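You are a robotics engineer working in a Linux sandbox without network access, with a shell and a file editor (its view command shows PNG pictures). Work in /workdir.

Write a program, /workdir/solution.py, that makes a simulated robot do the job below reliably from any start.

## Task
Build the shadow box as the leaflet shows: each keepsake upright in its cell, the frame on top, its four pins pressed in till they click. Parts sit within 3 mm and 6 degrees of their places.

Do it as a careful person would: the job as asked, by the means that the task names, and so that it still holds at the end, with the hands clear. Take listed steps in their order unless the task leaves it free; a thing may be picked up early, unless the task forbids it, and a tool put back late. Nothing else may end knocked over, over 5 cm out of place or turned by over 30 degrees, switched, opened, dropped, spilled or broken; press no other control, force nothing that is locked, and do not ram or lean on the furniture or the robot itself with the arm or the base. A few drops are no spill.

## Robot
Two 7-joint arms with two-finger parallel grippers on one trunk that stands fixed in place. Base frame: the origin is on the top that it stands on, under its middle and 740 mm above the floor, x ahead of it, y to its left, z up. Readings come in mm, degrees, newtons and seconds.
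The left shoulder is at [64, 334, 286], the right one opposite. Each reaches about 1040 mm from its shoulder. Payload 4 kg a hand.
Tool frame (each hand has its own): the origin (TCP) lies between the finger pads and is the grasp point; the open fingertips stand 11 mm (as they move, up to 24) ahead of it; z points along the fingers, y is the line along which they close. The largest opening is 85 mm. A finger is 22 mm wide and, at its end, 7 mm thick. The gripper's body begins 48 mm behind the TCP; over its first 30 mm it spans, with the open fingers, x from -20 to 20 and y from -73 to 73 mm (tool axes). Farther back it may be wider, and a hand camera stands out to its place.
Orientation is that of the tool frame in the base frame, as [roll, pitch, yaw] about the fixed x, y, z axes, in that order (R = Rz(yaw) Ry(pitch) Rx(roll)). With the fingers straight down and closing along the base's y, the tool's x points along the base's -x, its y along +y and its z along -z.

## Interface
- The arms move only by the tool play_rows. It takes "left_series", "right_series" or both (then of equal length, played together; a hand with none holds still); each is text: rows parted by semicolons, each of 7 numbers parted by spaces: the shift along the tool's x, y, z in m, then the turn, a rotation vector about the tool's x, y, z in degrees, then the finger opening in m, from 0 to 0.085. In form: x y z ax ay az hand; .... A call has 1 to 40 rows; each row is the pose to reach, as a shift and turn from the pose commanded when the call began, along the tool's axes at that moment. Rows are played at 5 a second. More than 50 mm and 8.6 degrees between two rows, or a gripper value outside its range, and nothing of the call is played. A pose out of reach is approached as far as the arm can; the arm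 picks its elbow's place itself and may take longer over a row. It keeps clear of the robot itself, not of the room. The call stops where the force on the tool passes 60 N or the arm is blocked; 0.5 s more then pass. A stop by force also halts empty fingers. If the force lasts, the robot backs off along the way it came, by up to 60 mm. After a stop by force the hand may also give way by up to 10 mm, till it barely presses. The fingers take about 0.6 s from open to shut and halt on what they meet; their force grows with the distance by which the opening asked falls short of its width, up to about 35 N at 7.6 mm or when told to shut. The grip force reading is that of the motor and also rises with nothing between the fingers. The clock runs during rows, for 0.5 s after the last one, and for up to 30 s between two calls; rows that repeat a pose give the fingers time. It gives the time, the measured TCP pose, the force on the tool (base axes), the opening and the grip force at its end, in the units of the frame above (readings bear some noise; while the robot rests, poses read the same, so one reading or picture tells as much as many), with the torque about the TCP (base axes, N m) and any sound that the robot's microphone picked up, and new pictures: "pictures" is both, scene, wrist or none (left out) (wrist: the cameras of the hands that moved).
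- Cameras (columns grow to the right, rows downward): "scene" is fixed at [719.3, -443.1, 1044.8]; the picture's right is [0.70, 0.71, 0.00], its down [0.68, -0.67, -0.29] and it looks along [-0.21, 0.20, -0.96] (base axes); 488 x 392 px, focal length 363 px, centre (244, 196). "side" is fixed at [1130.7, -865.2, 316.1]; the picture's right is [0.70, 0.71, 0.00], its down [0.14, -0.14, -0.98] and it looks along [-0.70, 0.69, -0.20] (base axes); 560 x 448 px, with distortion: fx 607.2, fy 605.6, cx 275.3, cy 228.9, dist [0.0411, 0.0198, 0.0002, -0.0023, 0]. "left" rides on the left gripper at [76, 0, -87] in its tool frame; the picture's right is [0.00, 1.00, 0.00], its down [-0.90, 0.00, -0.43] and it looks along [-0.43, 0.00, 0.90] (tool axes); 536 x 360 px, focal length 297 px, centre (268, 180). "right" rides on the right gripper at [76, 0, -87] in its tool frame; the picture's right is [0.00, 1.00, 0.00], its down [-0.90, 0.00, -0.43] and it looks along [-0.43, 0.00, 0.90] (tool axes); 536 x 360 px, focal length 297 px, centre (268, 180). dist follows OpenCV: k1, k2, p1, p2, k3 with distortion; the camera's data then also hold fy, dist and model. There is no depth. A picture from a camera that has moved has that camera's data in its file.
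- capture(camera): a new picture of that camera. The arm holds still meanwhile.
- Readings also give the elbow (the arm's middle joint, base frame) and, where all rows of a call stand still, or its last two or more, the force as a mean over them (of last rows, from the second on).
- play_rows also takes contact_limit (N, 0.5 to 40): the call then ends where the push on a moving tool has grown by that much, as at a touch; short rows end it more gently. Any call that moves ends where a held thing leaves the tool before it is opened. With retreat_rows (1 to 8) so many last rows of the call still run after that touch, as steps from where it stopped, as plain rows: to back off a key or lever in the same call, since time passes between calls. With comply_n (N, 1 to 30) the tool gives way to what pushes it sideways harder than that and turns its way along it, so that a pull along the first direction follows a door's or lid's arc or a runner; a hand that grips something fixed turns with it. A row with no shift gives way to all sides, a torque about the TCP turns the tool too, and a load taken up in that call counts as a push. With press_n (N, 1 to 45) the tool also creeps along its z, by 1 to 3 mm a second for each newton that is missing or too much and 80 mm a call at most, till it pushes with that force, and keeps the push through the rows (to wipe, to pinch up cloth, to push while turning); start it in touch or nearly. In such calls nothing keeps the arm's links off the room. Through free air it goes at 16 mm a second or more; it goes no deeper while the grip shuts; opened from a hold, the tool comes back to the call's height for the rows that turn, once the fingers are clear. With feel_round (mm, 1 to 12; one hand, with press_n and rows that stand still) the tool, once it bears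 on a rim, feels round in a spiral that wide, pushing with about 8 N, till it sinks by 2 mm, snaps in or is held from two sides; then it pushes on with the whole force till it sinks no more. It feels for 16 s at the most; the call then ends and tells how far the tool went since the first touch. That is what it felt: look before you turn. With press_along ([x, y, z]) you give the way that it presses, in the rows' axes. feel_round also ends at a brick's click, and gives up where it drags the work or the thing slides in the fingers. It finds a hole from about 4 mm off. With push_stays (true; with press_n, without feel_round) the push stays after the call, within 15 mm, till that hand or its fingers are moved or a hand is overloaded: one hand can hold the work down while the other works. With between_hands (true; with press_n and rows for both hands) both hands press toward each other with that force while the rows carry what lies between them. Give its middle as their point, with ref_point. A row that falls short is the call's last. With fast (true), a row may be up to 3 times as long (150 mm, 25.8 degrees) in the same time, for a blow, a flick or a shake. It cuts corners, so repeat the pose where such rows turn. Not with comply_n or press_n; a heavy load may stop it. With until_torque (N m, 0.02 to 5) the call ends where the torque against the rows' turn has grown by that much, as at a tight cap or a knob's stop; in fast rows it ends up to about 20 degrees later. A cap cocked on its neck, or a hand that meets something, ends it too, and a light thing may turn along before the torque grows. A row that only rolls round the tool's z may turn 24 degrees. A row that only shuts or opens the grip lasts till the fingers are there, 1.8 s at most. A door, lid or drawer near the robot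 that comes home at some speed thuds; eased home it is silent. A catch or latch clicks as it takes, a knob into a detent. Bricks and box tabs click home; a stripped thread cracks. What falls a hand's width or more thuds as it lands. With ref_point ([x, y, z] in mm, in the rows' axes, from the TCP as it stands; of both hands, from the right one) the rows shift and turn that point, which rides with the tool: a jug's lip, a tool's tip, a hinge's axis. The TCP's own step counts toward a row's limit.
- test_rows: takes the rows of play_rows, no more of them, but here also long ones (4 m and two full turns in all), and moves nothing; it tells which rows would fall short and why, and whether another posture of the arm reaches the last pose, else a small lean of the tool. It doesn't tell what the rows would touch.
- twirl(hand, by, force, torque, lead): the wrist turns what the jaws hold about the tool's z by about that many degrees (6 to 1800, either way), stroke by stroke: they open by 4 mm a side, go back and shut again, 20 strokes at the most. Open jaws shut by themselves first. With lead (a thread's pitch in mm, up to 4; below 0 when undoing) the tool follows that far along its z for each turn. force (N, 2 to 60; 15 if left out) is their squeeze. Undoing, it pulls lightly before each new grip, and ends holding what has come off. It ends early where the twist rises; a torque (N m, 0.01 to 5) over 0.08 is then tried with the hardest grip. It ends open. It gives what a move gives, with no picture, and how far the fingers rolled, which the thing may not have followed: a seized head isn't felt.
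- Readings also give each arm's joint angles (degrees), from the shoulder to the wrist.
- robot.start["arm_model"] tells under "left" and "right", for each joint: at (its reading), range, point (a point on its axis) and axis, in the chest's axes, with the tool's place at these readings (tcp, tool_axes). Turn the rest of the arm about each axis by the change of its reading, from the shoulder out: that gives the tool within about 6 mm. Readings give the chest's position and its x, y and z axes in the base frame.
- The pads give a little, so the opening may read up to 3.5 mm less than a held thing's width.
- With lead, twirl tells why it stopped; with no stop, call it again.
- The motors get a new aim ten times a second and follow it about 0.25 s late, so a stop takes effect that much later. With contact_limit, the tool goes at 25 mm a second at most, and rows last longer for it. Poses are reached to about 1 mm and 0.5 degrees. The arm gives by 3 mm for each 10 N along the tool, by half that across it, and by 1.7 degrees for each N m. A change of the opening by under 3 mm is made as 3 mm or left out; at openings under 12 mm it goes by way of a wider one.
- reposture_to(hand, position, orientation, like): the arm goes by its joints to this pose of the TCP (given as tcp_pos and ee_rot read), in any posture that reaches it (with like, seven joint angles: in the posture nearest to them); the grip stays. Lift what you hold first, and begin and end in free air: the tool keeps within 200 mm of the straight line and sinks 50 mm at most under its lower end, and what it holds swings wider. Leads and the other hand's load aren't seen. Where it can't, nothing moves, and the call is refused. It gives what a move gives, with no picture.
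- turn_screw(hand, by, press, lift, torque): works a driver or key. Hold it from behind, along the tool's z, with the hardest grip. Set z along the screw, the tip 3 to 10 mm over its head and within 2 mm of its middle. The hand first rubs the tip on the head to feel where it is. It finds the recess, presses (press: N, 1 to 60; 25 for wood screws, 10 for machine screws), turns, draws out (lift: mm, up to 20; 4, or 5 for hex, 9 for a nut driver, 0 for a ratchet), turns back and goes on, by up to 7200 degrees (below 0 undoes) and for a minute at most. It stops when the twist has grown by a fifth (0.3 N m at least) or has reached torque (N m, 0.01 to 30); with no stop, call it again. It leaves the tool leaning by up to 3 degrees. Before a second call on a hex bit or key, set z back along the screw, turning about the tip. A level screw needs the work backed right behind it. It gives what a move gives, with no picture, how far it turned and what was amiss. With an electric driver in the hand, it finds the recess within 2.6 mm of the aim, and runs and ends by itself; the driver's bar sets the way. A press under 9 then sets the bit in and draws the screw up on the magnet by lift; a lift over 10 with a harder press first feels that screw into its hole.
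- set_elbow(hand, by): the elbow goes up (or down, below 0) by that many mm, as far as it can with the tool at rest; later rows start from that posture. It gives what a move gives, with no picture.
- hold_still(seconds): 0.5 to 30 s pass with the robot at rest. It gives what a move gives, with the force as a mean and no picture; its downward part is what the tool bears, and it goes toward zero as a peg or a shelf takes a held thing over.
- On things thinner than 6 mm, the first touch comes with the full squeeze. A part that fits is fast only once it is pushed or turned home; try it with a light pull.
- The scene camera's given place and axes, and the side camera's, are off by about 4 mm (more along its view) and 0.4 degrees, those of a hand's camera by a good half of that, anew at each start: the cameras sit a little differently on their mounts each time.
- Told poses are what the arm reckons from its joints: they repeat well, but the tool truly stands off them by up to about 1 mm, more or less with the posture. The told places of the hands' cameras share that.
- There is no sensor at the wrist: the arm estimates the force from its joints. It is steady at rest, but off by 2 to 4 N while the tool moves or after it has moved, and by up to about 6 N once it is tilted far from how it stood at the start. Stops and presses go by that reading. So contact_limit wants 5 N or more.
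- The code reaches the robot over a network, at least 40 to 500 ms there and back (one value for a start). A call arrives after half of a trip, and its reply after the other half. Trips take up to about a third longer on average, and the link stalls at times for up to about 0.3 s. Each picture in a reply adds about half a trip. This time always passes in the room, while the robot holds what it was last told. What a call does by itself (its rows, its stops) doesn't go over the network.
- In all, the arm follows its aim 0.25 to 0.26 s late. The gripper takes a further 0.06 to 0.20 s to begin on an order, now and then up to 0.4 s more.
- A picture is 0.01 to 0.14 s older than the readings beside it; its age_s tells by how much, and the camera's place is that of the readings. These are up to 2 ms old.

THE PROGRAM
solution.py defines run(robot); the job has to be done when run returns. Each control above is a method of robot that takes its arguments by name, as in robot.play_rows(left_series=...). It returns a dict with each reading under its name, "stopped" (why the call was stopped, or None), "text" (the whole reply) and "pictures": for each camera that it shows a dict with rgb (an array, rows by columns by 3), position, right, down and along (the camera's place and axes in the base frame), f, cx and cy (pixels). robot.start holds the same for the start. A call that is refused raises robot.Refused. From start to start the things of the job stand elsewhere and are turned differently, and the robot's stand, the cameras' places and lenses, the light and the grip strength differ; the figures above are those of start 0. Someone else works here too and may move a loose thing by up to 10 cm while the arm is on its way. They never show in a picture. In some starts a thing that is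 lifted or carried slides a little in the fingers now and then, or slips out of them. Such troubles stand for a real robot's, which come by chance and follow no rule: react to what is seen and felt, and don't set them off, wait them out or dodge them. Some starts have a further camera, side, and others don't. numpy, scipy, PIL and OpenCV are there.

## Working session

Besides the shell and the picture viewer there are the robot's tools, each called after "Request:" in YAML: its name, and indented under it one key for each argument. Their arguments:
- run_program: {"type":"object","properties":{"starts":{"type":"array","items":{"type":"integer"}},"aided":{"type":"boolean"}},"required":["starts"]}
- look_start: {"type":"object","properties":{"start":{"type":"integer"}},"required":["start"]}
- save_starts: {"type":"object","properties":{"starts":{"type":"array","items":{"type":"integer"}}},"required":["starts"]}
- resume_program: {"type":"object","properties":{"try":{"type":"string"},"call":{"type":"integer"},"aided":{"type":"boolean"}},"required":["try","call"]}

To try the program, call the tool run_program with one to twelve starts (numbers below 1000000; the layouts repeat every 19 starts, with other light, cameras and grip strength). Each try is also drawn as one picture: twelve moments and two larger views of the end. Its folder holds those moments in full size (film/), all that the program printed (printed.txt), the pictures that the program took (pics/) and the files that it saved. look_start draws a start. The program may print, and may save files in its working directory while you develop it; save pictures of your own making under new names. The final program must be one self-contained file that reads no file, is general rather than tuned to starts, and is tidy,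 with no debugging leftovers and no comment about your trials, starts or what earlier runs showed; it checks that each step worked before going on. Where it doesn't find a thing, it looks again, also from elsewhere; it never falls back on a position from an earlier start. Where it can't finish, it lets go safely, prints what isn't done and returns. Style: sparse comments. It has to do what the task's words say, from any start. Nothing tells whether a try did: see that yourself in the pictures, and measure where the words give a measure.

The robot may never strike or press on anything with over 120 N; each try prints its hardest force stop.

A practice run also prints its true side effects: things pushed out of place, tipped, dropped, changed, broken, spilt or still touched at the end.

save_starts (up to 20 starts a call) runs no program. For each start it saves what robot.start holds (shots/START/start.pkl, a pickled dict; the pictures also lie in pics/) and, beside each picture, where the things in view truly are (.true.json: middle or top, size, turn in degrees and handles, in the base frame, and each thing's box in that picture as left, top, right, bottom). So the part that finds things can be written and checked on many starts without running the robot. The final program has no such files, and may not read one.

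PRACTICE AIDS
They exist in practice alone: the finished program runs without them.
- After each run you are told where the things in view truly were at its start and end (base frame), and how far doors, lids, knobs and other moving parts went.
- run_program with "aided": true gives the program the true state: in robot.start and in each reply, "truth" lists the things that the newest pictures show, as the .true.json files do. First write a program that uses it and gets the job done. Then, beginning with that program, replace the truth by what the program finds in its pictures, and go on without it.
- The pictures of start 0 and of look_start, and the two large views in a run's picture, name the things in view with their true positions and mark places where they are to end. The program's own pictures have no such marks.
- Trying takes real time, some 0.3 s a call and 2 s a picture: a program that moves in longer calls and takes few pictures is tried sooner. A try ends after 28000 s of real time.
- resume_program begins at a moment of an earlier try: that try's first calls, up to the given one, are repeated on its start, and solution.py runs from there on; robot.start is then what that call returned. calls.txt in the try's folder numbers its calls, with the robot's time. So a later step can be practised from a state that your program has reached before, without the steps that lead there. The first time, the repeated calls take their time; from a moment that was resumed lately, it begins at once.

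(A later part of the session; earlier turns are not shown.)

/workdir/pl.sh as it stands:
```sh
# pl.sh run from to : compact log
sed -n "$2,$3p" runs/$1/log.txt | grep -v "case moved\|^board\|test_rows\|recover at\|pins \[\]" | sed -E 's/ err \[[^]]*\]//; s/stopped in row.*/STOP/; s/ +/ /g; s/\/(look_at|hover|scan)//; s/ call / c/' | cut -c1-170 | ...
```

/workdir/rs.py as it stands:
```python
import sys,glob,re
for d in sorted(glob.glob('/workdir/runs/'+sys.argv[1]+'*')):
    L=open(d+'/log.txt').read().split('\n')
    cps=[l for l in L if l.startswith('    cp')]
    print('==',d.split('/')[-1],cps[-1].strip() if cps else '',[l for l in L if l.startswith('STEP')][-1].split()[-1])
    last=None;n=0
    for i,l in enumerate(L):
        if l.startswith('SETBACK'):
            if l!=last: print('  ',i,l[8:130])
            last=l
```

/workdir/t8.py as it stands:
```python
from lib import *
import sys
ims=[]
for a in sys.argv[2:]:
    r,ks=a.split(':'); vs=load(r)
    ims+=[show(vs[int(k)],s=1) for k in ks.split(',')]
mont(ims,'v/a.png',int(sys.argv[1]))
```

Request:
run_program:
  starts: [140,141,142,143,144,145,146,147,148,149,150,151]

```text
start 140: the program ran to its end; ended at 1537 s after 818 calls; force stops 0; side effects: none; picture: runs/136_start140/film.png
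truly, at the start (base frame, mm): keepsake case middle [548.0, -195.0, 18.0], turned -1.0 degrees; lighthouse tile middle [298.0, -205.0, 19.0], turned -3.0 degrees; star tile middle [383.0, -128.0, 17.0], turned 0.0 degrees; boat tile middle [165.0, -293.0, 16.0], turned 51.0 degrees; compass tile middle [286.0, -117.0, 17.0], turned -38.0 degrees; heart tile middle [376.0, -319.0, 17.0], turned -148.0 degrees; bottle tile middle [190.0, 20.0, 10.0], turned -96.0 degrees; house tile middle [298.0, -282.0, 18.0], turned 1.0 degrees; photo tile middle [383.0, -205.0, 17.0], turned -3.0 degrees; spool tile middle [213.0, -205.0, 20.0], turned 0.0 degrees; long divider middle [792.0, -317.0, 17.0], turned -1.0 degrees; short divider middle [793.0, -251.0, 17.0], turned -1.0 degrees; long divider middle [793.0, -284.0, 17.0], turned -1.0 degrees; short divider middle [794.0, -218.0, 17.0], turned -1.0 degrees; glazed frame middle [795.0, -107.0, 20.0], turned -1.0 degrees; corner pin middle [157.0, -179.0, 7.0], turned 142.0 degrees
truly, at the end (base frame, mm): keepsake case middle [557.0, -188.0, 18.0], turned -1.0 degrees; lighthouse tile middle [499.0, -138.0, 17.0], turned -1.0 degrees; star tile middle [557.0, -137.0, 15.0], turned 0.0 degrees; boat tile middle [615.0, -139.0, 16.0], turned -1.0 degrees; compass tile middle [498.0, -188.0, 15.0], turned 0.0 degrees; heart tile middle [557.0, -188.0, 16.0], turned -1.0 degrees; bottle tile middle [615.0, -189.0, 16.0], turned -1.0 degrees; house tile middle [498.0, -239.0, 16.0], turned -1.0 degrees; photo tile middle [557.0, -239.0, 15.0], turned 0.0 degrees; spool tile middle [614.0, -239.0, 18.0], turned 179.0 degrees; long divider middle [556.0, -214.0, 19.0], turned 0.0 degrees; short divider middle [527.0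, -188.0, 19.0], turned 89.0 degrees; long divider middle [557.0, -163.0, 19.0], turned 0.0 degrees; short divider middle [586.0, -189.0, 19.0], turned -91.0 degrees; glazed frame middle [557.0, -188.0, 41.0], turned -1.0 degrees; corner pin middle [651.0, -108.0, 44.0], turned 96.0 degrees
the bottle: it slipped out of the fingers
a pin: it slipped out of the fingers
The shadow box is built.

start 141: the program ran to its end; ended at 1608 s after 777 calls; force stops 0; side effects: none; picture: runs/136_start141/film.png
truly, at the start (base frame, mm): keepsake case middle [502.0, -207.0, 18.0], turned 0.0 degrees; lighthouse tile middle [248.0, -205.0, 19.0], turned -3.0 degrees; star tile middle [333.0, -128.0, 17.0], turned 0.0 degrees; boat tile middle [156.0, -320.0, 17.0], turned -69.0 degrees; compass tile middle [127.0, -122.0, 17.0], turned -111.0 degrees; heart tile middle [340.0, -316.0, 18.0], turned -57.0 degrees; bottle tile middle [248.0, -128.0, 18.0], turned -2.0 degrees; house tile middle [248.0, -282.0, 18.0], turned 1.0 degrees; photo tile middle [333.0, -205.0, 17.0], turned -3.0 degrees; spool tile middle [137.0, -237.0, 20.0], turned 154.0 degrees; long divider middle [737.0, -330.0, 17.0], turned 1.0 degrees; short divider middle [736.0, -264.0, 17.0], turned 1.0 degrees; long divider middle [737.0, -297.0, 17.0], turned 1.0 degrees; short divider middle [735.0, -231.0, 17.0], turned 1.0 degrees; glazed frame middle [733.0, -121.0, 20.0], turned 1.0 degrees; corner pin middle [195.0, -157.0, 15.0], turned -56.0 degrees
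truly, at the end (base frame, mm): keepsake case middle [511.0, -200.0, 18.0], turned 0.0 degrees; lighthouse tile middle [452.0, -150.0, 17.0], turned 0.0 degrees; star tile middle [511.0, -149.0, 15.0], turned 1.0 degrees; boat tile middle [569.0, -150.0, 16.0], turned 0.0 degrees; compass tile middle [452.0, -200.0, 15.0], turned 0.0 degrees; heart tile middle [510.0, -200.0, 16.0], turned 0.0 degrees; bottle tile middle [569.0, -200.0, 16.0], turned -1.0 degrees; house tile middle [452.0, -250.0, 16.0], turned 0.0 degrees; photo tile middle [510.0, -250.0, 15.0], turned 0.0 degrees; spool tile middle [569.0, -250.0, 18.0], turned 0.0 degrees; long divider middle [510.0, -225.0, 19.0], turned 0.0 degrees; short divider middle [540.0, -200.0, 19.0], turned 90.0 degrees; long divider middle [510.0, -175.0, 19.0], turned 0.0 degrees; short divider middle [481.0, -200.0, 19.0], turned 90.0 degrees; glazed frame middle [511.0, -200.0, 41.0], turned 0.0 degrees; corner pin middle [604.0, -119.0, 44.0], turned -94.0 degrees
The shadow box is built.

start 142: the program ran to its end; ended at 1479 s after 820 calls; force stops 0; side effects: none; picture: runs/136_start142/film.png
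truly, at the start (base frame, mm): keepsake case middle [495.0, -182.0, 18.0], turned 0.0 degrees; lighthouse tile middle [248.0, -205.0, 19.0], turned -3.0 degrees; star tile middle [333.0, -128.0, 17.0], turned 0.0 degrees; boat tile middle [163.0, -282.0, 18.0], turned 3.0 degrees; compass tile middle [109.0, -102.0, 14.0], turned 163.0 degrees; heart tile middle [333.0, -282.0, 18.0], turned 2.0 degrees; bottle tile middle [248.0, -128.0, 18.0], turned -2.0 degrees; house tile middle [238.0, -310.0, 18.0], turned -111.0 degrees; photo tile middle [333.0, -205.0, 17.0], turned -3.0 degrees; spool tile middle [137.0, -215.0, 20.0], turned 173.0 degrees; long divider middle [755.0, -319.0, 17.0], turned 2.0 degrees; short divider middle [753.0, -254.0, 17.0], turned 2.0 degrees; long divider middle [754.0, -286.0, 17.0], turned 2.0 degrees; short divider middle [752.0, -221.0, 17.0], turned 2.0 degrees; glazed frame middle [748.0, -110.0, 20.0], turned 2.0 degrees; corner pin middle [186.0, -108.0, 15.0], turned 176.0 degrees
truly, at the end (base frame, mm): keepsake case middle [506.0, -167.0, 18.0], turned 0.0 degrees; lighthouse tile middle [447.0, -117.0, 17.0], turned 0.0 degrees; star tile middle [506.0, -117.0, 15.0], turned 1.0 degrees; boat tile middle [565.0, -116.0, 16.0], turned 1.0 degrees; compass tile middle [448.0, -168.0, 15.0], turned 0.0 degrees; heart tile middle [506.0, -167.0, 16.0], turned 1.0 degrees; bottle tile middle [565.0, -166.0, 16.0], turned 0.0 degrees; house tile middle [448.0, -218.0, 16.0], turned 0.0 degrees; photo tile middle [507.0, -217.0, 15.0], turned 0.0 degrees; spool tile middle [565.0, -217.0, 18.0], turned -180.0 degrees; long divider middle [506.0, -193.0, 19.0], turned -180.0 degrees; short divider middle [536.0, -167.0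, 19.0], turned 90.0 degrees; long divider middle [506.0, -142.0, 19.0], turned 0.0 degrees; short divider middle [477.0, -167.0, 19.0], turned 90.0 degrees; glazed frame middle [506.0, -167.0, 41.0], turned 0.0 degrees; corner pin middle [598.0, -86.0, 44.0], turned -27.0 degrees
a long divider: it slipped out of the fingers
The shadow box is built.

start 143: the program ran to its end; ended at 1524 s after 757 calls; force stops 0; side effects: none; picture: runs/136_start143/film.png
truly, at the start (base frame, mm): keepsake case middle [558.0, -199.0, 18.0], turned 2.0 degrees; lighthouse tile middle [298.0, -205.0, 19.0], turned -3.0 degrees; star tile middle [408.0, -109.0, 17.0], turned 2.0 degrees; boat tile middle [170.0, -310.0, 17.0], turned -41.0 degrees; compass tile middle [177.0, -126.0, 17.0], turned 118.0 degrees; heart tile middle [383.0, -258.0, 18.0], turned 116.0 degrees; bottle tile middle [166.0, -25.0, 16.0], turned -22.0 degrees; house tile middle [292.0, -307.0, 18.0], turned 106.0 degrees; photo tile middle [405.0, -173.0, 17.0], turned 176.0 degrees; spool tile middle [283.0, -128.0, 20.0], turned -137.0 degrees; long divider middle [796.0, -339.0, 17.0], turned 0.0 degrees; short divider middle [796.0, -273.0, 17.0], turned 0.0 degrees; long divider middle [796.0, -306.0, 17.0], turned 0.0 degrees; short divider middle [796.0, -240.0, 17.0], turned 0.0 degrees; glazed frame middle [796.0, -129.0, 20.0], turned 0.0 degrees; corner pin middle [225.0, -191.0, 15.0], turned 56.0 degrees
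truly, at the end (base frame, mm): keepsake case middle [573.0, -193.0, 18.0], turned 4.0 degrees; lighthouse tile middle [511.0, -148.0, 17.0], turned 4.0 degrees; star tile middle [569.0, -143.0, 15.0], turned 5.0 degrees; boat tile middle [628.0, -139.0, 16.0], turned 4.0 degrees; compass tile middle [515.0, -198.0, 15.0], turned 4.0 degrees; heart tile middle [573.0, -193.0, 16.0], turned 3.0 degrees; bottle tile middle [631.0, -189.0, 16.0], turned 4.0 degrees; house tile middle [519.0, -248.0, 16.0], turned 4.0 degrees; photo tile middle [577.0, -244.0, 15.0], turned 3.0 degrees; spool tile middle [635.0, -239.0, 18.0], turned 4.0 degrees; long divider middle [575.0, -218.0, 19.0], turned 4.0 degrees; short divider middle [602.0, -191.0, 19.0], turned -86.0 degrees; long divider middle [571.0, -168.0, 19.0], turned 4.0 degrees; short divider middle [544.0, -195.0, 19.0], turned -86.0 degrees; glazed frame middle [574.0, -193.0, 41.0], turned 4.0 degrees; corner pin middle [672.0, -267.0, 44.0], turned -116.0 degrees
The shadow box is built.

start 144: the program ran to its end; ended at 1980 s after 1092 calls; force stops 0; side effects: none; picture: runs/136_start144/film.png
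truly, at the start (base frame, mm): keepsake case middle [505.0, -208.0, 18.0], turned 100.0 degrees; lighthouse tile middle [248.0, -205.0, 19.0], turned -3.0 degrees; star tile middle [333.0, -128.0, 17.0], turned 0.0 degrees; boat tile middle [163.0, -282.0, 18.0], turned 3.0 degrees; compass tile middle [112.0, -105.0, 15.0], turned 57.0 degrees; heart tile middle [333.0, -282.0, 18.0], turned 2.0 degrees; bottle tile middle [248.0, -128.0, 18.0], turned -2.0 degrees; house tile middle [248.0, -282.0, 18.0], turned 1.0 degrees; photo tile middle [333.0, -205.0, 17.0], turned -3.0 degrees; spool tile middle [163.0, -205.0, 20.0], turned 0.0 degrees; long divider middle [739.0, -339.0, 17.0], turned -2.0 degrees; short divider middle [742.0, -273.0, 17.0], turned -2.0 degrees; long divider middle [741.0, -306.0, 17.0], turned -2.0 degrees; short divider middle [744.0, -240.0, 17.0], turned -2.0 degrees; glazed frame middle [748.0, -129.0, 20.0], turned -2.0 degrees; corner pin middle [183.0, -107.0, 15.0], turned -110.0 degrees
truly, at the end (base frame, mm): keepsake case middle [501.0, -200.0, 18.0], turned 99.0 degrees; lighthouse tile middle [460.0, -266.0, 17.0], turned 99.0 degrees; star tile middle [451.0, -207.0, 15.0], turned 100.0 degrees; boat tile middle [442.0, -150.0, 16.0], turned 99.0 degrees; compass tile middle [511.0, -258.0, 15.0], turned 99.0 degrees; heart tile middle [500.0, -200.0, 16.0], turned 99.0 degrees; bottle tile middle [492.0, -142.0, 16.0], turned 98.0 degrees; house tile middle [560.0, -250.0, 16.0], turned 98.0 degrees; photo tile middle [551.0, -192.0, 15.0], turned 98.0 degrees; spool tile middle [542.0, -135.0, 18.0], turned 99.0 degrees; long divider middle [526.0, -196.0, 19.0], turned -81.0 degrees; short divider middle [496.0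, -171.0, 19.0], turned 9.0 degrees; long divider middle [476.0, -204.0, 19.0], turned -81.0 degrees; short divider middle [505.0, -229.0, 19.0], turned -171.0 degrees; glazed frame middle [501.0, -199.0, 41.0], turned -81.0 degrees; corner pin middle [435.0, -304.0, 44.0], turned 96.0 degrees
a short divider: it does not sit in the fingers as it should
a short divider: it slipped out of the fingers
a short divider: something is in the way of the fingers
a short divider: something is in the way of the fingers
the lighthouse: it slipped out of the fingers
a pin: it is not in its hole
a pin: it cannot be brought to a hole
The shadow box is built.

start 145: the program ran to its end; ended at 1553 s after 759 calls; force stops 0; side effects: none; picture: runs/136_start145/film.png
truly, at the start (base frame, mm): keepsake case middle [505.0, -192.0, 18.0], turned 0.0 degrees; lighthouse tile middle [248.0, -205.0, 19.0], turned -3.0 degrees; star tile middle [439.0, -56.0, 9.0], turned -87.0 degrees; boat tile middle [163.0, -282.0, 18.0], turned 3.0 degrees; compass tile middle [163.0, -128.0, 17.0], turned -1.0 degrees; heart tile middle [345.0, -307.0, 18.0], turned 80.0 degrees; bottle tile middle [236.0, 45.0, 10.0], turned 83.0 degrees; house tile middle [248.0, -282.0, 18.0], turned 1.0 degrees; photo tile middle [351.0, -174.0, 17.0], turned 128.0 degrees; spool tile middle [163.0, -205.0, 20.0], turned 0.0 degrees; long divider middle [746.0, -339.0, 17.0], turned 0.0 degrees; short divider middle [746.0, -273.0, 17.0], turned 0.0 degrees; long divider middle [746.0, -306.0, 17.0], turned 0.0 degrees; short divider middle [746.0, -240.0, 17.0], turned 0.0 degrees; glazed frame middle [752.0, -101.0, 20.0], turned -14.0 degrees; corner pin middle [123.0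, -63.0, 10.0], turned -178.0 degrees
truly, at the end (base frame, mm): keepsake case middle [523.0, -177.0, 18.0], turned 1.0 degrees; lighthouse tile middle [464.0, -127.0, 17.0], turned 1.0 degrees; star tile middle [523.0, -126.0, 15.0], turned 1.0 degrees; boat tile middle [581.0, -125.0, 16.0], turned -1.0 degrees; compass tile middle [465.0, -178.0, 15.0], turned 0.0 degrees; heart tile middle [522.0, -176.0, 16.0], turned 0.0 degrees; bottle tile middle [581.0, -176.0, 16.0], turned 0.0 degrees; house tile middle [465.0, -228.0, 16.0], turned 0.0 degrees; photo tile middle [523.0, -228.0, 15.0], turned 0.0 degrees; spool tile middle [582.0, -227.0, 18.0], turned 0.0 degrees; long divider middle [523.0, -202.0, 19.0], turned 1.0 degrees; short divider middle [553.0, -177.0, 19.0], turned -89.0 degrees; long divider middle [523.0, -151.0, 19.0], turned 0.0 degrees; short divider middle [494.0, -177.0, 19.0], turned -90.0 degrees; glazed frame middle [523.0, -177.0, 41.0], turned 0.0 degrees; corner pin middle [430.0, -97.0, 44.0], turned -19.0 degrees
the spool: it is no longer where it was
The shadow box is built.

start 146: the program ran to its end; ended at 1334 s after 756 calls; force stops 0; side effects: none; picture: runs/136_start146/film.png
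truly, at the start (base frame, mm): keepsake case middle [497.0, -186.0, 18.0], turned -4.0 degrees; lighthouse tile middle [248.0, -205.0, 19.0], turned -3.0 degrees; star tile middle [333.0, -128.0, 17.0], turned 0.0 degrees; boat tile middle [155.0, -295.0, 18.0], turned 30.0 degrees; compass tile middle [105.0, -78.0, 14.0], turned 24.0 degrees; heart tile middle [333.0, -282.0, 18.0], turned 2.0 degrees; bottle tile middle [209.0, 47.0, 10.0], turned -91.0 degrees; house tile middle [248.0, -282.0, 18.0], turned 1.0 degrees; photo tile middle [333.0, -205.0, 17.0], turned -3.0 degrees; spool tile middle [163.0, -205.0, 20.0], turned 0.0 degrees; long divider middle [752.0, -331.0, 17.0], turned 3.0 degrees; short divider middle [749.0, -265.0, 17.0], turned 3.0 degrees; long divider middle [750.0, -298.0, 17.0], turned 3.0 degrees; short divider middle [747.0, -232.0, 17.0], turned 3.0 degrees; glazed frame middle [741.0, -121.0, 20.0], turned 3.0 degrees; corner pin middle [168.0, -84.0, 15.0], turned -102.0 degrees
truly, at the end (base frame, mm): keepsake case middle [505.0, -184.0, 18.0], turned -4.0 degrees; lighthouse tile middle [450.0, -130.0, 17.0], turned -4.0 degrees; star tile middle [508.0, -133.0, 15.0], turned -3.0 degrees; boat tile middle [566.0, -138.0, 16.0], turned -4.0 degrees; compass tile middle [446.0, -181.0, 15.0], turned -4.0 degrees; heart tile middle [505.0, -184.0, 16.0], turned -4.0 degrees; bottle tile middle [563.0, -188.0, 16.0], turned -5.0 degrees; house tile middle [443.0, -231.0, 16.0], turned -4.0 degrees; photo tile middle [501.0, -235.0, 15.0], turned -4.0 degrees; spool tile middle [560.0, -238.0, 18.0], turned -4.0 degrees; long divider middle [503.0, -210.0, 19.0], turned -4.0 degrees; short divider middle [534.0, -186.0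, 19.0], turned 86.0 degrees; long divider middle [506.0, -159.0, 19.0], turned -4.0 degrees; short divider middle [475.0, -182.0, 19.0], turned 86.0 degrees; glazed frame middle [505.0, -184.0, 41.0], turned -4.0 degrees; corner pin middle [603.0, -110.0, 44.0], turned -67.0 degrees
the frame: it slipped out of the fingers
a pin: it slipped out of the fingers
The shadow box is built.

start 147: the program ran to its end; ended at 1777 s after 1037 calls; force stops 0; side effects: none; picture: runs/136_start147/film.png
truly, at the start (base frame, mm): keepsake case middle [518.0, -219.0, 18.0], turned 90.0 degrees; lighthouse tile middle [248.0, -205.0, 19.0], turned -3.0 degrees; star tile middle [333.0, -128.0, 17.0], turned 0.0 degrees; boat tile middle [163.0, -282.0, 18.0], turned 3.0 degrees; compass tile middle [227.0, -131.0, 17.0], turned -49.0 degrees; heart tile middle [333.0, -282.0, 18.0], turned 2.0 degrees; bottle tile middle [170.0, 28.0, 10.0], turned 102.0 degrees; house tile middle [248.0, -282.0, 18.0], turned 1.0 degrees; photo tile middle [333.0, -205.0, 17.0], turned -3.0 degrees; spool tile middle [118.0, -198.0, 19.0], turned -154.0 degrees; long divider middle [748.0, -326.0, 17.0], turned 0.0 degrees; short divider middle [748.0, -260.0, 17.0], turned 0.0 degrees; long divider middle [748.0, -293.0, 17.0], turned 0.0 degrees; short divider middle [748.0, -227.0, 17.0], turned 0.0 degrees; glazed frame middle [745.0, -91.0, 20.0], turned 7.0 degrees; corner pin middle [173.0, -52.0, 27.0], turned -90.0 degrees
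truly, at the end (base frame, mm): keepsake case middle [514.0, -208.0, 18.0], turned 93.0 degrees; lighthouse tile middle [467.0, -269.0, 17.0], turned 94.0 degrees; star tile middle [463.0, -211.0, 15.0], turned 93.0 degrees; boat tile middle [460.0, -153.0, 16.0], turned 94.0 degrees; compass tile middle [517.0, -266.0, 15.0], turned 93.0 degrees; heart tile middle [513.0, -208.0, 16.0], turned 93.0 degrees; bottle tile middle [510.0, -150.0, 16.0], turned 93.0 degrees; house tile middle [568.0, -263.0, 16.0], turned 93.0 degrees; photo tile middle [564.0, -205.0, 15.0], turned 93.0 degrees; spool tile middle [561.0, -147.0, 18.0], turned -87.0 degrees; long divider middle [540.0, -206.0, 19.0], turned -87.0 degrees; short divider middle [512.0, -178.0, 19.0], turned 3.0 degrees; long divider middle [489.0, -209.0, 19.0], turned -87.0 degrees; short divider middle [516.0, -237.0, 19.0], turned 3.0 degrees; glazed frame middle [515.0, -208.0, 41.0], turned 93.0 degrees; corner pin middle [-109.0, 277.0, 7.0], turned 139.0 degrees
a pin: it does not sit in the fingers as it should
a pin: no loose pin is to be seen
a pin: no loose pin is to be seen
a pin: no loose pin is to be seen
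a pin: no loose pin is to be seen
a pin: no loose pin is to be seen
a pin: no loose pin is to be seen
a pin: no loose pin is to be seen
a pin: no loose pin is to be seen
Not done: a pin

start 148: the program ran to its end; ended at 1668 s after 941 calls; force stops 0; side effects: none; picture: runs/136_start148/film.png
truly, at the start (base frame, mm): keepsake case middle [505.0, -192.0, 18.0], turned 0.0 degrees; lighthouse tile middle [248.0, -205.0, 19.0], turned -3.0 degrees; star tile middle [441.0, -56.0, 9.0], turned -45.0 degrees; boat tile middle [163.0, -282.0, 18.0], turned 3.0 degrees; compass tile middle [163.0, -128.0, 17.0], turned -1.0 degrees; heart tile middle [355.0, -320.0, 17.0], turned -25.0 degrees; bottle tile middle [226.0, 29.0, 10.0], turned 173.0 degrees; house tile middle [248.0, -282.0, 18.0], turned 1.0 degrees; photo tile middle [328.0, -169.0, 17.0], turned -53.0 degrees; spool tile middle [163.0, -205.0, 20.0], turned 0.0 degrees; long divider middle [735.0, -314.0, 17.0], turned -4.0 degrees; short divider middle [740.0, -248.0, 17.0], turned -4.0 degrees; long divider middle [737.0, -281.0, 17.0], turned -4.0 degrees; short divider middle [742.0, -215.0, 17.0], turned -4.0 degrees; glazed frame middle [749.0, -105.0, 20.0], turned -4.0 degrees; corner pin middle [221.0, -74.0, 14.0], turned -121.0 degrees
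truly, at the end (base frame, mm): keepsake case middle [437.0, -147.0, 23.0], turned 56.0 degrees; lighthouse tile middle [362.0, -166.0, 25.0], turned 56.0 degrees; star tile middle [395.0, -117.0, 22.0], turned 56.0 degrees; boat tile middle [428.0, -68.0, 21.0], turned 56.0 degrees; compass tile middle [406.0, -195.0, 21.0], turned 56.0 degrees; heart tile middle [438.0, -146.0, 21.0], turned 56.0 degrees; bottle tile middle [470.0, -97.0, 20.0], turned 56.0 degrees; house tile middle [447.0, -223.0, 20.0], turned 56.0 degrees; photo tile middle [480.0, -174.0, 18.0], turned 56.0 degrees; spool tile middle [513.0, -126.0, 20.0], turned 56.0 degrees; long divider middle [458.0, -160.0, 23.0], turned 56.0 degrees; short divider middle [454.0, -122.0, 23.0], turned -34.0 degrees; long divider middle [416.0, -132.0, 25.0], turned 56.0 degrees; short divider middle [421.0, -171.0, 25.0], turned 146.0 degrees; glazed frame middle [439.0, -147.0, 46.0], turned 56.0 degrees; corner pin middle [216.0, -74.0, 15.0], turned -125.0 degrees
a long divider: it slipped out of the fingers
a short divider: it slipped out of the fingers
a pin: the case is not to be seen
a pin: it is no longer where it was
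a pin: something is in the way of the fingers
a pin: something is in the way of the fingers
a pin: it is no longer where it was
a pin: it is no longer where it was
a pin: it is no longer where it was
a pin: it is no longer where it was
Not done: a pin, a pin, a pin, a pin

start 149: the program ran to its end; ended at 1467 s after 898 calls; force stops 0; side effects: none; picture: runs/136_start149/film.png
truly, at the start (base frame, mm): keepsake case middle [563.0, -182.0, 18.0], turned -2.0 degrees; lighthouse tile middle [298.0, -205.0, 19.0], turned -3.0 degrees; star tile middle [402.0, -76.0, 19.0], turned 19.0 degrees; boat tile middle [192.0, -304.0, 18.0], turned -64.0 degrees; compass tile middle [266.0, -115.0, 17.0], turned -31.0 degrees; heart tile middle [383.0, -282.0, 18.0], turned 2.0 degrees; bottle tile middle [310.0, 5.0, 10.0], turned -103.0 degrees; house tile middle [310.0, -307.0, 18.0], turned 93.0 degrees; photo tile middle [407.0, -205.0, 17.0], turned -176.0 degrees; spool tile middle [213.0, -205.0, 20.0], turned 0.0 degrees; long divider middle [792.0, -318.0, 17.0], turned 0.0 degrees; short divider middle [792.0, -252.0, 17.0], turned 0.0 degrees; long divider middle [792.0, -285.0, 17.0], turned 0.0 degrees; short divider middle [792.0, -219.0, 17.0], turned 0.0 degrees; glazed frame middle [793.0, -108.0, 20.0], turned 0.0 degrees; corner pin middle [168.0, -72.0, 9.0], turned 176.0 degrees
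truly, at the end (base frame, mm): keepsake case middle [570.0, -174.0, 18.0], turned -1.0 degrees; lighthouse tile middle [513.0, -123.0, 17.0], turned -1.0 degrees; star tile middle [571.0, -123.0, 15.0], turned -1.0 degrees; boat tile middle [630.0, -124.0, 16.0], turned -1.0 degrees; compass tile middle [512.0, -173.0, 15.0], turned 0.0 degrees; heart tile middle [570.0, -174.0, 16.0], turned -1.0 degrees; bottle tile middle [629.0, -173.0, 16.0], turned -1.0 degrees; house tile middle [510.0, -224.0, 16.0], turned -1.0 degrees; photo tile middle [570.0, -225.0, 15.0], turned 1.0 degrees; spool tile middle [628.0, -224.0, 18.0], turned 179.0 degrees; long divider middle [570.0, -199.0, 19.0], turned -1.0 degrees; short divider middle [600.0, -174.0, 19.0], turned 89.0 degrees; long divider middle [570.0, -148.0, 19.0], turned -1.0 degrees; short divider middle [541.0, -173.0, 19.0], turned 89.0 degrees; glazed frame middle [570.0, -173.0, 41.0], turned -1.0 degrees; corner pin middle [478.0, -91.0, 45.0], turned -53.0 degrees
The shadow box is built.

start 150: the program ran to its end; ended at 1608 s after 739 calls; force stops 0; side effects: none; picture: runs/136_start150/film.png
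truly, at the start (base frame, mm): keepsake case middle [505.0, -192.0, 18.0], turned 0.0 degrees; lighthouse tile middle [253.0, -196.0, 19.0], turned -2.0 degrees; star tile middle [337.0, -118.0, 17.0], turned 1.0 degrees; boat tile middle [179.0, -303.0, 18.0], turned -32.0 degrees; compass tile middle [167.0, -120.0, 17.0], turned 0.0 degrees; heart tile middle [363.0, -261.0, 18.0], turned 90.0 degrees; bottle tile middle [252.0, -119.0, 18.0], turned -1.0 degrees; house tile middle [254.0, -273.0, 18.0], turned 2.0 degrees; photo tile middle [338.0, -195.0, 17.0], turned -2.0 degrees; spool tile middle [108.0, -211.0, 17.0], turned 157.0 degrees; long divider middle [746.0, -339.0, 17.0], turned 0.0 degrees; short divider middle [746.0, -273.0, 17.0], turned 0.0 degrees; long divider middle [746.0, -306.0, 17.0], turned 0.0 degrees; short divider middle [746.0, -240.0, 17.0], turned 0.0 degrees; glazed frame middle [742.0, -107.0, 20.0], turned -22.0 degrees; corner pin middle [197.0, -68.0, 14.0], turned -136.0 degrees
truly, at the end (base frame, mm): keepsake case middle [517.0, -188.0, 18.0], turned 1.0 degrees; lighthouse tile middle [457.0, -139.0, 17.0], turned 1.0 degrees; star tile middle [516.0, -137.0, 15.0], turned 2.0 degrees; boat tile middle [574.0, -137.0, 16.0], turned 1.0 degrees; compass tile middle [459.0, -189.0, 15.0], turned 1.0 degrees; heart tile middle [517.0, -188.0, 16.0], turned 1.0 degrees; bottle tile middle [575.0, -187.0, 16.0], turned 1.0 degrees; house tile middle [459.0, -240.0, 16.0], turned 1.0 degrees; photo tile middle [517.0, -238.0, 15.0], turned 1.0 degrees; spool tile middle [576.0, -237.0, 18.0], turned 1.0 degrees; long divider middle [517.0, -214.0, 19.0], turned 1.0 degrees; short divider middle [546.0, -188.0,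 19.0], turned -89.0 degrees; long divider middle [516.0, -163.0, 19.0], turned -179.0 degrees; short divider middle [487.0, -189.0, 19.0], turned -89.0 degrees; glazed frame middle [517.0, -188.0, 41.0], turned 1.0 degrees; corner pin middle [608.0, -105.0, 44.0], turned -58.0 degrees
a long divider: it does not sit in the fingers as it should
The shadow box is built.

start 151: the program ran to its end; ended at 1384 s after 826 calls; force stops 0; side effects: none; picture: runs/136_start151/film.png
truly, at the start (base frame, mm): keepsake case middle [502.0, -246.0, 18.0], turned 102.0 degrees; lighthouse tile middle [259.0, -202.0, 19.0], turned -108.0 degrees; star tile middle [475.0, -59.0, 9.0], turned 137.0 degrees; boat tile middle [178.0, -317.0, 18.0], turned 176.0 degrees; compass tile middle [156.0, -105.0, 17.0], turned -71.0 degrees; heart tile middle [333.0, -282.0, 18.0], turned 2.0 degrees; bottle tile middle [296.0, -98.0, 18.0], turned 8.0 degrees; house tile middle [248.0, -282.0, 18.0], turned 1.0 degrees; photo tile middle [337.0, -168.0, 17.0], turned -87.0 degrees; spool tile middle [173.0, -215.0, 20.0], turned 112.0 degrees; long divider middle [748.0, -346.0, 17.0], turned 2.0 degrees; short divider middle [745.0, -280.0, 17.0], turned 2.0 degrees; long divider middle [747.0, -313.0, 17.0], turned 2.0 degrees; short divider middle [744.0, -247.0, 17.0], turned 2.0 degrees; glazed frame middle [740.0, -136.0, 20.0], turned 2.0 degrees; corner pin middle [211.0, -79.0, 15.0], turned -180.0 degrees
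truly, at the end (base frame, mm): keepsake case middle [498.0, -242.0, 18.0], turned 103.0 degrees; lighthouse tile middle [461.0, -310.0, 17.0], turned 102.0 degrees; star tile middle [449.0, -253.0, 15.0], turned 102.0 degrees; boat tile middle [436.0, -194.0, 16.0], turned 102.0 degrees; compass tile middle [512.0, -300.0, 15.0], turned 103.0 degrees; heart tile middle [498.0, -242.0, 16.0], turned 102.0 degrees; bottle tile middle [485.0, -185.0, 16.0], turned 103.0 degrees; house tile middle [562.0, -288.0, 16.0], turned 103.0 degrees; photo tile middle [548.0, -231.0, 15.0], turned 103.0 degrees; spool tile middle [534.0, -174.0, 18.0], turned 103.0 degrees; long divider middle [523.0, -236.0, 19.0], turned -77.0 degrees; short divider middle [491.0, -213.0, 19.0], turned -167.0 degrees; long divider middle [473.0, -247.0, 19.0], turned -77.0 degrees; short divider middle [504.0, -271.0, 19.0], turned 13.0 degrees; glazed frame middle [498.0, -241.0, 41.0], turned -77.0 degrees; corner pin middle [556.0, -133.0, 44.0], turned -116.0 degrees
The shadow box is built.
```

```bash
cd /workdir; python3 rs.py 136; for d in runs/136*; do echo -n "$(grep -c 'heard: snap' $d/trace.txt) "; done; echo; n=$(grep -n "cp 5 " runs/136_start148/log.txt | cut -d: -f1); ./pl.sh 136_start148 $n $((n+60))
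```

```text
== 136_start140 cp 0 call 816 1440.70
   218 the bottle it slipped out of the fingers 
   452 a pin it slipped out of the fingers 
== 136_start141 cp 0 call 775 1378.60
== 136_start142 cp 0 call 818 1316.90
   53 a long divider it slipped out of the fingers 
== 136_start143 cp 0 call 755 1368.20
== 136_start144 cp 0 call 1090 1809.80
   97 a short divider it does not sit in the fingers as it should 
   117 a short divider it slipped out of the fingers 
   136 a short divider something is in the way of the fingers 
   207 the lighthouse it slipped out of the fingers 
   502 a pin not in its hole
   534 a pin it cannot be brought to a hole 
== 136_start145 cp 0 call 757 1419.30
   247 the spool it is no longer where it was 
== 136_start146 cp 0 call 754 1181.10
   272 the frame it slipped out of the fingers 
   327 a pin it slipped out of the fingers 
== 136_start147 cp 1 call 707 1713.50
   336 a pin it does not sit in the fingers as it should 
   455 a pin no loose pin is to be seen 
== 136_start148 cp 4 call 580 1621.10
   53 a long divider it slipped out of the fingers 
   108 a short divider it slipped out of the fingers 
   371 a pin the case is not to be seen 
   410 a pin it is no longer where it was 
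   440 a pin something is in the way of the fingers 
   527 a pin it is no longer where it was 
== 136_start149 cp 0 call 896 1266.90
== 136_start150 cp 0 call 737 1473.50
   43 a long divider it does not sit in the fingers as it should 
== 136_start151 cp 0 call 824 1252.20
4 4 4 4 4 4 4 3 0 4 4 4 
 cp 5 c554
STEP the frame 1087.70
 #85 find_frame r c559frame [ 749.2 -104.5 26.5 176.5 0. ] 0.82
 #86 find_frame r c562frame [ 749.2 -104.1 26.6 176.5 0. ] 0.85
 plan right 0.09 0 16
 #87 take_frame r c566 gripped at [758.7 -26.3 42.1] F [-2.3 2.5 0.2] w 16.00 
 #88 fit_frame r c573 in hand [ 1.54 -0.3 0.27 0.89 1.94 -0.17] 0.90 45.00 16.00
 down at [ 519.6 -101.8 64.3] F [0.2 3. 1.2] w 16.00 
 #89 fit_frame r c580 frame on [ 1.35 0.14 11.87 0.06 -0.04 0.05] 0.87 [47.52 47.65 47.81 47.68]
 cp 4 c580
STEP a pin 1135.50
 #90 pin_views r c584pins [('standing', 323.0, -52.0, 31.0, 69, 0.69), ('lying', 223.0, -76.0, 14.0, 141, 0.56), ('lying', 136.0, -71.0, 15.0, -107, 0.52)]
 plan right 0.00 0.00 13
 #91 pins_near r c588 close [('standing', 322.8, -51.8, 31.0, 29, 0.89)]
 plan right 0.00 0.00 13
 #92 take_pin r c594 two views [ 0.12 -0.13 0.68 -0. -0.01 -0. ] 0.79
 gripped at [323. -52.2 57. ] F [-1.3 0.6 0.5] w 12.70 
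 #93 insert_pin r c602 in hand [-0.76 -0.19 -0.5 -0.14 -0.34 0. ] 0.81 25.33 12.70
 hole [-0.02 -0.38] 1.00 13.00
 peck 4.1 at [605.9 -98.3 88.4] F [0.5 1.8 2.5] w 12.70 
 peck 2.4 at [605.3 -99.6 86.7] F [-1.4 2.4 0.6] w 12.70 STOP
 peck 1.5 at [ 602.7 -101. 85.9] F [-0.2 2.1 0.1] w 12.70 STOP
 peck 5.6 at [605.1 -98.2 81.8] F [-2.3 2.2 -0.2] w 12.70 
 in 6.1 at [605.3 -98.2 81.3] F [-1.9 2.2 -0.2] w 12.70 STOP
 stirred 6.1 at [605.5 -98.2 81.3] F [-4.7 1. 5.7] w 12.70 
 stirred 5.8 at [606.2 -98.1 81.6] F [-2.8 1.2 5. ] w 12.70 
 stirred 5.8 at [606.4 -98. 81.6] F [-3. 1. 5.7] w 12.70 
 #94 insert_pin r c620 in hand [ 0.21 -0.4 -0.1 -0.11 -0.98 -0. ] 0.78 10.79 12.70
 hole [ 0.35 -0.05] 0.52 8.29
 #95 regain_case r c623 #96 regain_case r c626 #97 regain_case r c629 #98 regain_case r c632 #99 regain_case r c635SETBACK a pin the case is not to be seen 
STEP a pin 1249.80
 #100 pin_views r c646pins [('lying', 306.0, -45.0, 14.0, 180, 0.7), ('upended', 393.0, -116.0, 12.0, 172, 0.69), ('lying', 121.0, -57.0, 15.0, -106, 0.64), ('lying', 218.0, -77.0, 14.0, 138, 
 plan right 7.02 1.33 13
 #101 pins_near r c650 close []
```

```bash
cd /workdir && awk '$1>=600 && $1<=646' runs/136_start148/trace.txt | sed -E 's/ q \[[^]]*\]//; s/ +/ /g' | cut -c1-190; sed -n 355,372p runs/136_start148/log.txt | cut -c1-130; rm -f v/a.png; python3 t8.py 3 136_start148:93,94,95,96,97,100
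```

```text
600 1182.1 right at [607. -96.8 105.9] rot [179.8, -0.1, 41.6] F [0.3 1.7 0.6] w 12.7 []
601 1183.4 right at [606.9 -96.9 105.8] rot [179.8, -0.1, 41.1] F [0.3 1.8 1.2] w 12.7 []
603 1185.4 right at [606.1 -98. 97.9] rot [179.7, -0.6, 41.1] F [0.4 1.3 0.1] w 12.7 []
604 1188.3 right at [605.9 -98.3 88.4] rot [179.7, -0.6, 41.1] F [0.5 1.8 2.5] w 12.7 []
605 1189.5 right at [606. -98.3 91.4] rot [179.7, -0.6, 41.1] F [ 0.7 2.1 -0.3] w 12.7 []
606 1190.4 right at [604.7 -98.9 94.4] rot [179.7, -0.6, 41.1] F [-0.3 1.6 -0.6] w 12.7 []
607 1193.5 right at [605.3 -99.6 86.7] rot [179.7, -0.6, 41.1] F [-1.4 2.4 0.6] w 12.7 ["stopped in row 10 (right hand): the force on the tool changed by as much as was asked; the commanded 
608 1194.7 right at [605. -99.8 91.7] rot [179.7, -0.6, 41.1] F [-1.9 1.8 -1. ] w 12.7 []
609 1195.8 right at [ 602.9 -101.1 92.3] rot [179.6, -0.8, 41.1] F [-0.7 1.8 -0.3] w 12.7 []
610 1198.7 right at [ 602.7 -101. 85.9] rot [179.7, -0.7, 41.1] F [-0.2 2.1 0.1] w 12.7 ["stopped in row 10 (right hand): the force on the tool changed by as much as was asked; the commanded
611 1199.9 right at [ 602.1 -101.4 90.3] rot [179.7, -0.5, 41.1] F [-0.9 1.9 -0.9] w 12.7 []
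612 1201.1 right at [605.4 -99.2 93.1] rot [179.6, -0.5, 41.1] F [-3.2 1.3 0.5] w 12.7 []
613 1203.9 right at [605.1 -98.2 81.8] rot [179.7, -0.6, 41.1] F [-2.3 2.2 -0.2] w 12.7 []
614 1206.3 right at [605.3 -98.2 81.3] rot [179.7, -0.6, 41.1] F [-1.9 2.2 -0.2] w 12.7 ["stopped in row 5 (right hand): the force on the tool changed by as much as was asked; the commanded 
615 1209.5 right at [605.5 -98.2 81.3] rot [179.7, -0.6, 41.1] F [-4.7 1. 5.7] w 12.7 []
616 1212.7 right at [606.2 -98.1 81.6] rot [179.7, -0.8, 41.1] F [-2.8 1.2 5. ] w 12.7 []
617 1215.9 right at [606.4 -98. 81.6] rot [179.7, -0.8, 41.1] F [-3. 1. 5.7] w 12.7 []
618 1217.0 right at [606.4 -98. 105.3] rot [179.7, -0.6, 41.2] F [-0.3 3.4 -5. ] w 12.7 []
619 1218.2 right at [606.5 -98.3 106.8] rot [179.7, -0.5, 41.1] F [-1.4 2.4 -5.4] w 12.7 []
621 1221.1 right at [ 467.2 -222.3 202.6] rot [179.9, -15.1, 41.3] F [ 0.3 3. -1.4] w 12.7 []
622 1222.5 right at [ 467.9 -222.2 201.9] rot [179.9, -15.0, 41.3] F [-0.1 2.9 -1.8] w 12.7 []
624 1224.7 right at [ 465.3 -225. 272.8] rot [179.9, -15.0, 41.3] F [ 1.4 1.5 -2. ] w 12.7 []
625 1226.0 right at [ 465.6 -225.1 272.7] rot [179.9, -15.0, 41.3] F [ 1.5 1.2 -2.7] w 12.7 []
627 1228.3 right at [ 463.5 -227.7 331.4] rot [179.9, -14.7, 41.2] F [-3.2 0.9 -6.7] w 12.7 []
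628 1229.6 right at [ 463.9 -227.1 331.7] rot [179.9, -14.9, 41.2] F [-3.1 1.2 -6. ] w 12.7 []
630 1231.8 right at [ 460.5 -214.5 277.1] rot [179.9, -15.8, 30.9] F [-0.5 1.8 4.7] w 12.7 []
631 1233.1 right at [ 460.4 -214.5 277.1] rot [180.0, -15.8, 30.9] F [-0.6 1.7 4.7] w 12.7 []
633 1235.7 right at [ 475.9 -233.7 276.4] rot [179.7, -15.4, 51.0] F [1.1 1. 4.5] w 12.7 []
634 1237.0 right at [ 476.1 -233.2 276.2] rot [179.6, -15.4, 51.1] F [1.1 1.1 4.3] w 12.7 []
636 1241.2 right at [ 377.2 -118.4 173.5] rot [174.8, -1.1, 132.4] F [-1.8 1.5 1.7] w 12.3 ['heard: thud']
637 1243.9 right at [321.3 -51.8 71.4] rot [-180.0, -0.2, 180.0] F [-0.5 2. 0.5] w 12.3 []
638 1246.3 right at [322.2 -52.4 55.3] rot [-180.0, -0.2, 180.0] F [-0.4 2.7 1.1] w 12.3 []
639 1248.0 right at [322.1 -52.4 55.2] rot [-180.0, -0.2, 180.0] F [-0.5 2.7 0.2] w 17.2 []
640 1249.8 right at [322. -51.8 80.8] rot [-180.0, -0.1, 180.0] F [-2.1 2.6 0.2] w 17.2 []
641 1253.0 right at [324.5 -92.9 226.6] rot [174.8, 3.5, 122.4] F [-1.4 1. -0.6] w 17.2 []
642 1256.3 right at [ 328.6 -154.9 298.4] rot [170.5, -12.6, 36.9] F [-1.4 1.9 0. ] w 17.2 []
643 1258.0 right at [ 330.2 -180.2 328.5] rot [180.0, -19.5, 0.0] F [-0.3 3.2 -0.7] w 17.2 []
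644 1260.0 right at [ 329.8 -179.8 328.4] rot [179.9, -19.5, 0.2] F [ 0. 2.9 -1.1] w 84.8 []
645 1261.4 right at [ 329.8 -179.8 328.4] rot [179.9, -19.5, 0.2] F [-0.1 3. -1. ] w 84.8 []
   stirred 6.1 at [605.5 -98.2  81.3] err [ 0.2 -0.7 -4.  -0.1  0.1  0.2] F [-4.7  1.   5.7] w 12.70  
   stirred 5.8 at [606.2 -98.1  81.6] err [ 0.8 -0.3 -4.3 -0.1  0.3  0.2] F [-2.8  1.2  5. ] w 12.70  
   stirred 5.8 at [606.4 -98.   81.6] err [ 1.  -0.3 -4.  -0.1  0.3  0.2] F [-3.   1.   5.7] w 12.70  
    #94 insert_pin/hover r call 620
  in hand [ 0.21 -0.4  -0.1  -0.11 -0.98 -0.  ] 0.78 10.79 12.70
  hole [ 0.35 -0.05] 0.52 8.29
  case moved [ 5.81 -1.7  -0.09  4.01] 0.22 11.07 [0.28 0.38 0.18]
    #95 regain_case/look_at r call 623
  case moved [-235.21   25.17    0.02   -5.24] 0.72 46.03 [0.35 0.3  0.13]
    #96 regain_case/look_at r call 626
  case moved [203.1  -39.84   0.04  -4.99] 0.77 63.31 [0.26 0.24 0.09]
    #97 regain_case/look_at r call 629
  case moved [-193.88  -69.14    0.1    50.63] 0.49 48.88 [0.14 0.37 0.12]
    #98 regain_case/look_at r call 632
  case moved [203.13 -40.02   0.04  -5.  ] 0.74 55.08 [0.26 0.26 0.1 ]
    #99 regain_case/look_at r call 635
  case moved [203.51 -40.3    0.04  -4.98] 0.80 70.00 [0.25 0.23 0.08]
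SETBACK a pin the case is not to be seen 
```

View /workdir/v/a.png

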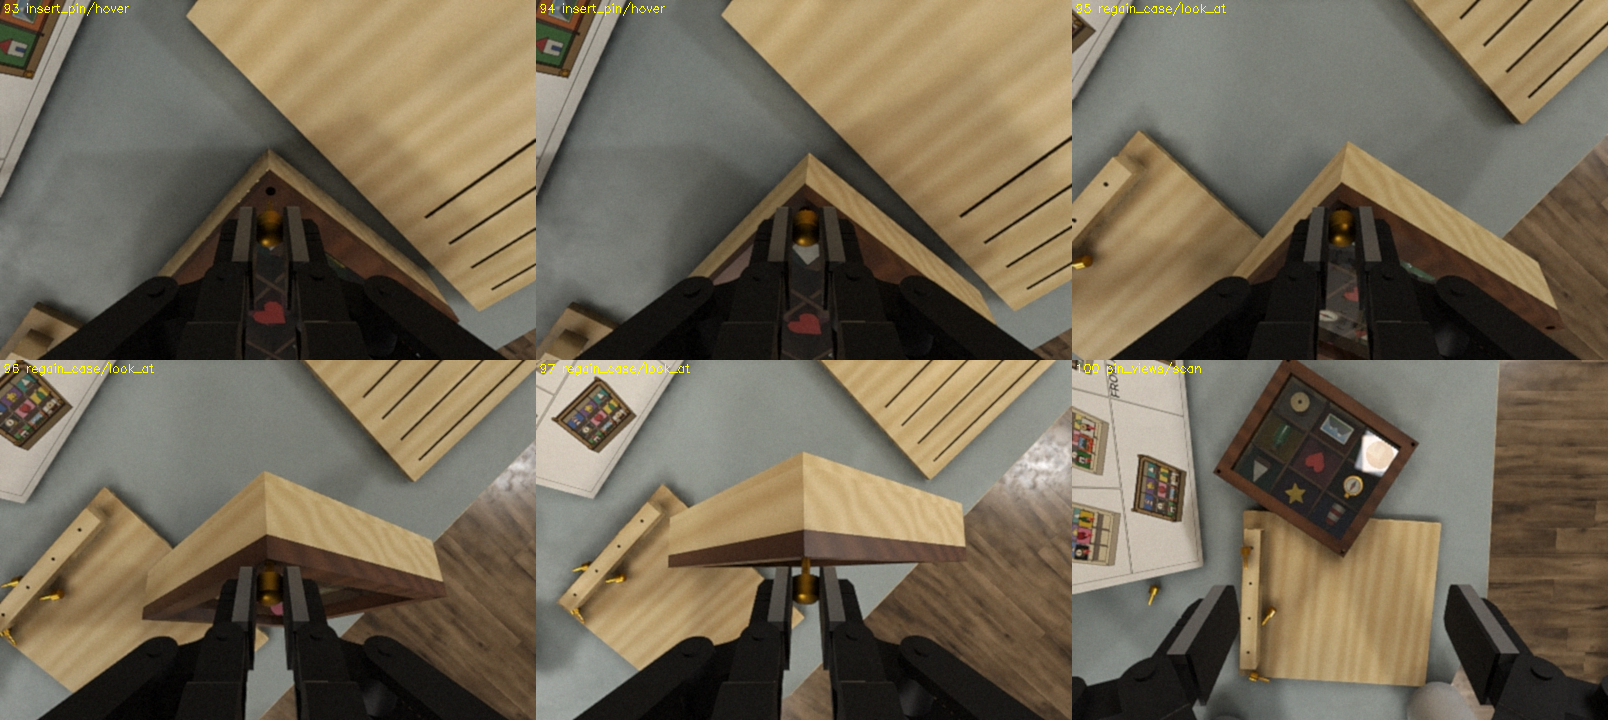

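```bash
cd /workdir && ./pl.sh 136_start147 312 345 | cut -c1-220; c=$(sed -n 325,336p runs/136_start147/log.txt | grep -o "call [0-9]*" | tail -1 | cut -d' ' -f2); awk -v c=$c '$1>=c-12 && $1<=c+10' runs/136_start147/trace.txt | sed -E 's/ q \[[^]]*\]//; s/ +/ /g' | cut -c1-190
```

```text
 pressed 4.6 at [ 592.8 -112.5 88.3] F [ 1.2 1. 12. ] w 0.00 
 pressed 3.9 at [ 593.2 -112. 87.6] F [ 0.2 0.5 16.5] w 0.00 
 pressed 3.3 at [ 593.1 -112.2 87. ] F [-0.2 0. 19.1] w 0.00 
 pressed -1.4 at [ 592.5 -112.5 82.3] F [ 1.2 1.4 17.6] w 0.00 ['heard: snap']
 cp 3 c531
STEP a pin 971.60
 plan right 0.29 0.00 13
 elbow right [ 6.2 37.9 -46.5 105.9 27.8 53.8 65.7]
 #76 pins_near r c537 close [('standing', 172.5, -52.6, 31.2, -156, 0.88)]
 plan right 0.28 0.00 13
 #77 take_pin r c542 two views [-0.06 0.01 0.68 -0.01 0.02 0. ] 0.84
 gripped at [172.6 -52.7 56.9] F [ 1.3 1.3 -0.3] w 12.80 
 #78 insert_pin r c549 in hand [-0.15 -0.02 1.1 0.25 -3.06 -0. ] 0.86 37.72 12.80
 hole [0.13 0.2 ] 1.00 16.00
 peck 3.9 at [ 431.5 -121.6 86.7] F [1.3 2.7 3.6] w 12.80 
 peck 0.9 at [ 432.9 -122.8 86.5] F [ 1.1 2.1 -0.3] w 12.80 STOP
 peck 3.2 at [ 434.3 -125.1 84. ] F [ 1.6 1. -5.6] w 12.80 STOP
 peck 4.4 at [ 431.3 -121.9 82.8] F [ 2.1 2. -3.9] w 12.80 
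 peck 4.1 at [ 434.3 -121.6 83.1] F [ 0.9 1.8 -4.7] w 12.80 
 peck 2.7 at [ 431.6 -124.4 84.5] F [ 0.2 2.6 -1.4] w 12.80 
 peck -5.9 at [ 436.6 -126.6 93.1] F [-0.3 1.2 -0.6] w 12.80 STOP
SETBACK a pin it does not sit in the fingers as it should 
STEP a pin 1040.50
 #79 pin_views r c579pins [('lying', 221.0, -48.0, 37.0, 125, 0.79), ('lying', 274.0, 32.0, 6.0, -134, 0.59), ('lying', 449.0, 72.0, 6.0, 159, 0.48)]
 plan right 1.88 0.00 13
 #80 pins_near r c583 close [('standing', 223.6, -52.9, 31.2, -18, 0.93)]
540 990.5 right at [172.1 -52.3 86.8] rot [-180.0, -0.2, 179.8] F [ 0.7 2.3 -1.8] w 60.2 []
541 991.6 right at [172.3 -52.4 87. ] rot [-180.0, -0.2, 179.8] F [ 0.6 2.2 -1.8] w 60.2 []
543 992.9 right at [173. -52.6 78.7] rot [180.0, -0.3, -179.7] F [ 0.9 1.5 -1. ] w 17.6 []
544 994.8 right at [172.7 -52.6 57.2] rot [180.0, -0.3, -179.7] F [ 1.4 1.4 -0.5] w 17.6 []
545 996.4 right at [172.6 -52.7 56.9] rot [180.0, -0.2, -179.7] F [ 1.3 1.3 -0.3] w 12.8 []
546 998.1 right at [172.7 -52.8 72.9] rot [180.0, -0.2, -179.7] F [ 1.2 1.2 -2. ] w 12.8 []
547 1001.1 right at [ 431.2 -120.8 106. ] rot [-179.9, 0.0, 133.2] F [ 0.2 1.6 -1.1] w 12.8 []
548 1002.2 right at [ 431. -120.6 106.2] rot [-179.9, 0.0, 133.3] F [ 0.2 1.5 -1.1] w 12.8 []
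550 1003.8 right at [ 432.2 -121.9 95.7] rot [-180.0, -3.4, 133.4] F [ 0.7 1.1 -1.6] w 12.8 []
551 1006.4 right at [ 431.5 -121.6 86.7] rot [180.0, -3.3, 133.4] F [1.3 2.7 3.6] w 12.8 []
552 1007.5 right at [ 431.5 -121.8 89.5] rot [180.0, -3.3, 133.4] F [ 0.9 2.8 -1.8] w 12.8 []
553 1008.3 right at [ 433.1 -122.3 93. ] rot [180.0, -3.3, 133.4] F [-0.9 0.9 -2.1] w 12.8 []
554 1010.8 right at [ 432.9 -122.8 86.5] rot [180.0, -3.3, 133.4] F [ 1.1 2.1 -0.3] w 12.8 ["stopped in row 9 (right hand): the force on the tool changed by as much as was asked; the command
555 1011.9 right at [ 432.8 -122.4 91.3] rot [179.9, -3.3, 133.4] F [ 1.6 2.5 -3. ] w 12.8 []
556 1012.7 right at [ 433.8 -124.4 92.2] rot [180.0, -3.3, 133.4] F [ 1.1 0.2 -2.2] w 12.8 []
557 1015.4 right at [ 434.3 -125.1 84. ] rot [-179.9, -3.3, 133.3] F [ 1.6 1. -5.6] w 12.8 ["stopped in row 10 (right hand): the force on the tool changed by as much as was asked; the comman
558 1016.5 right at [ 434.3 -124.3 90.3] rot [-180.0, -3.2, 133.4] F [ 2.8 -0.3 -5.2] w 12.8 []
559 1017.5 right at [ 431.4 -121.6 93.5] rot [179.9, -3.2, 133.4] F [ 1.8 -0.1 -4.2] w 12.8 []
```

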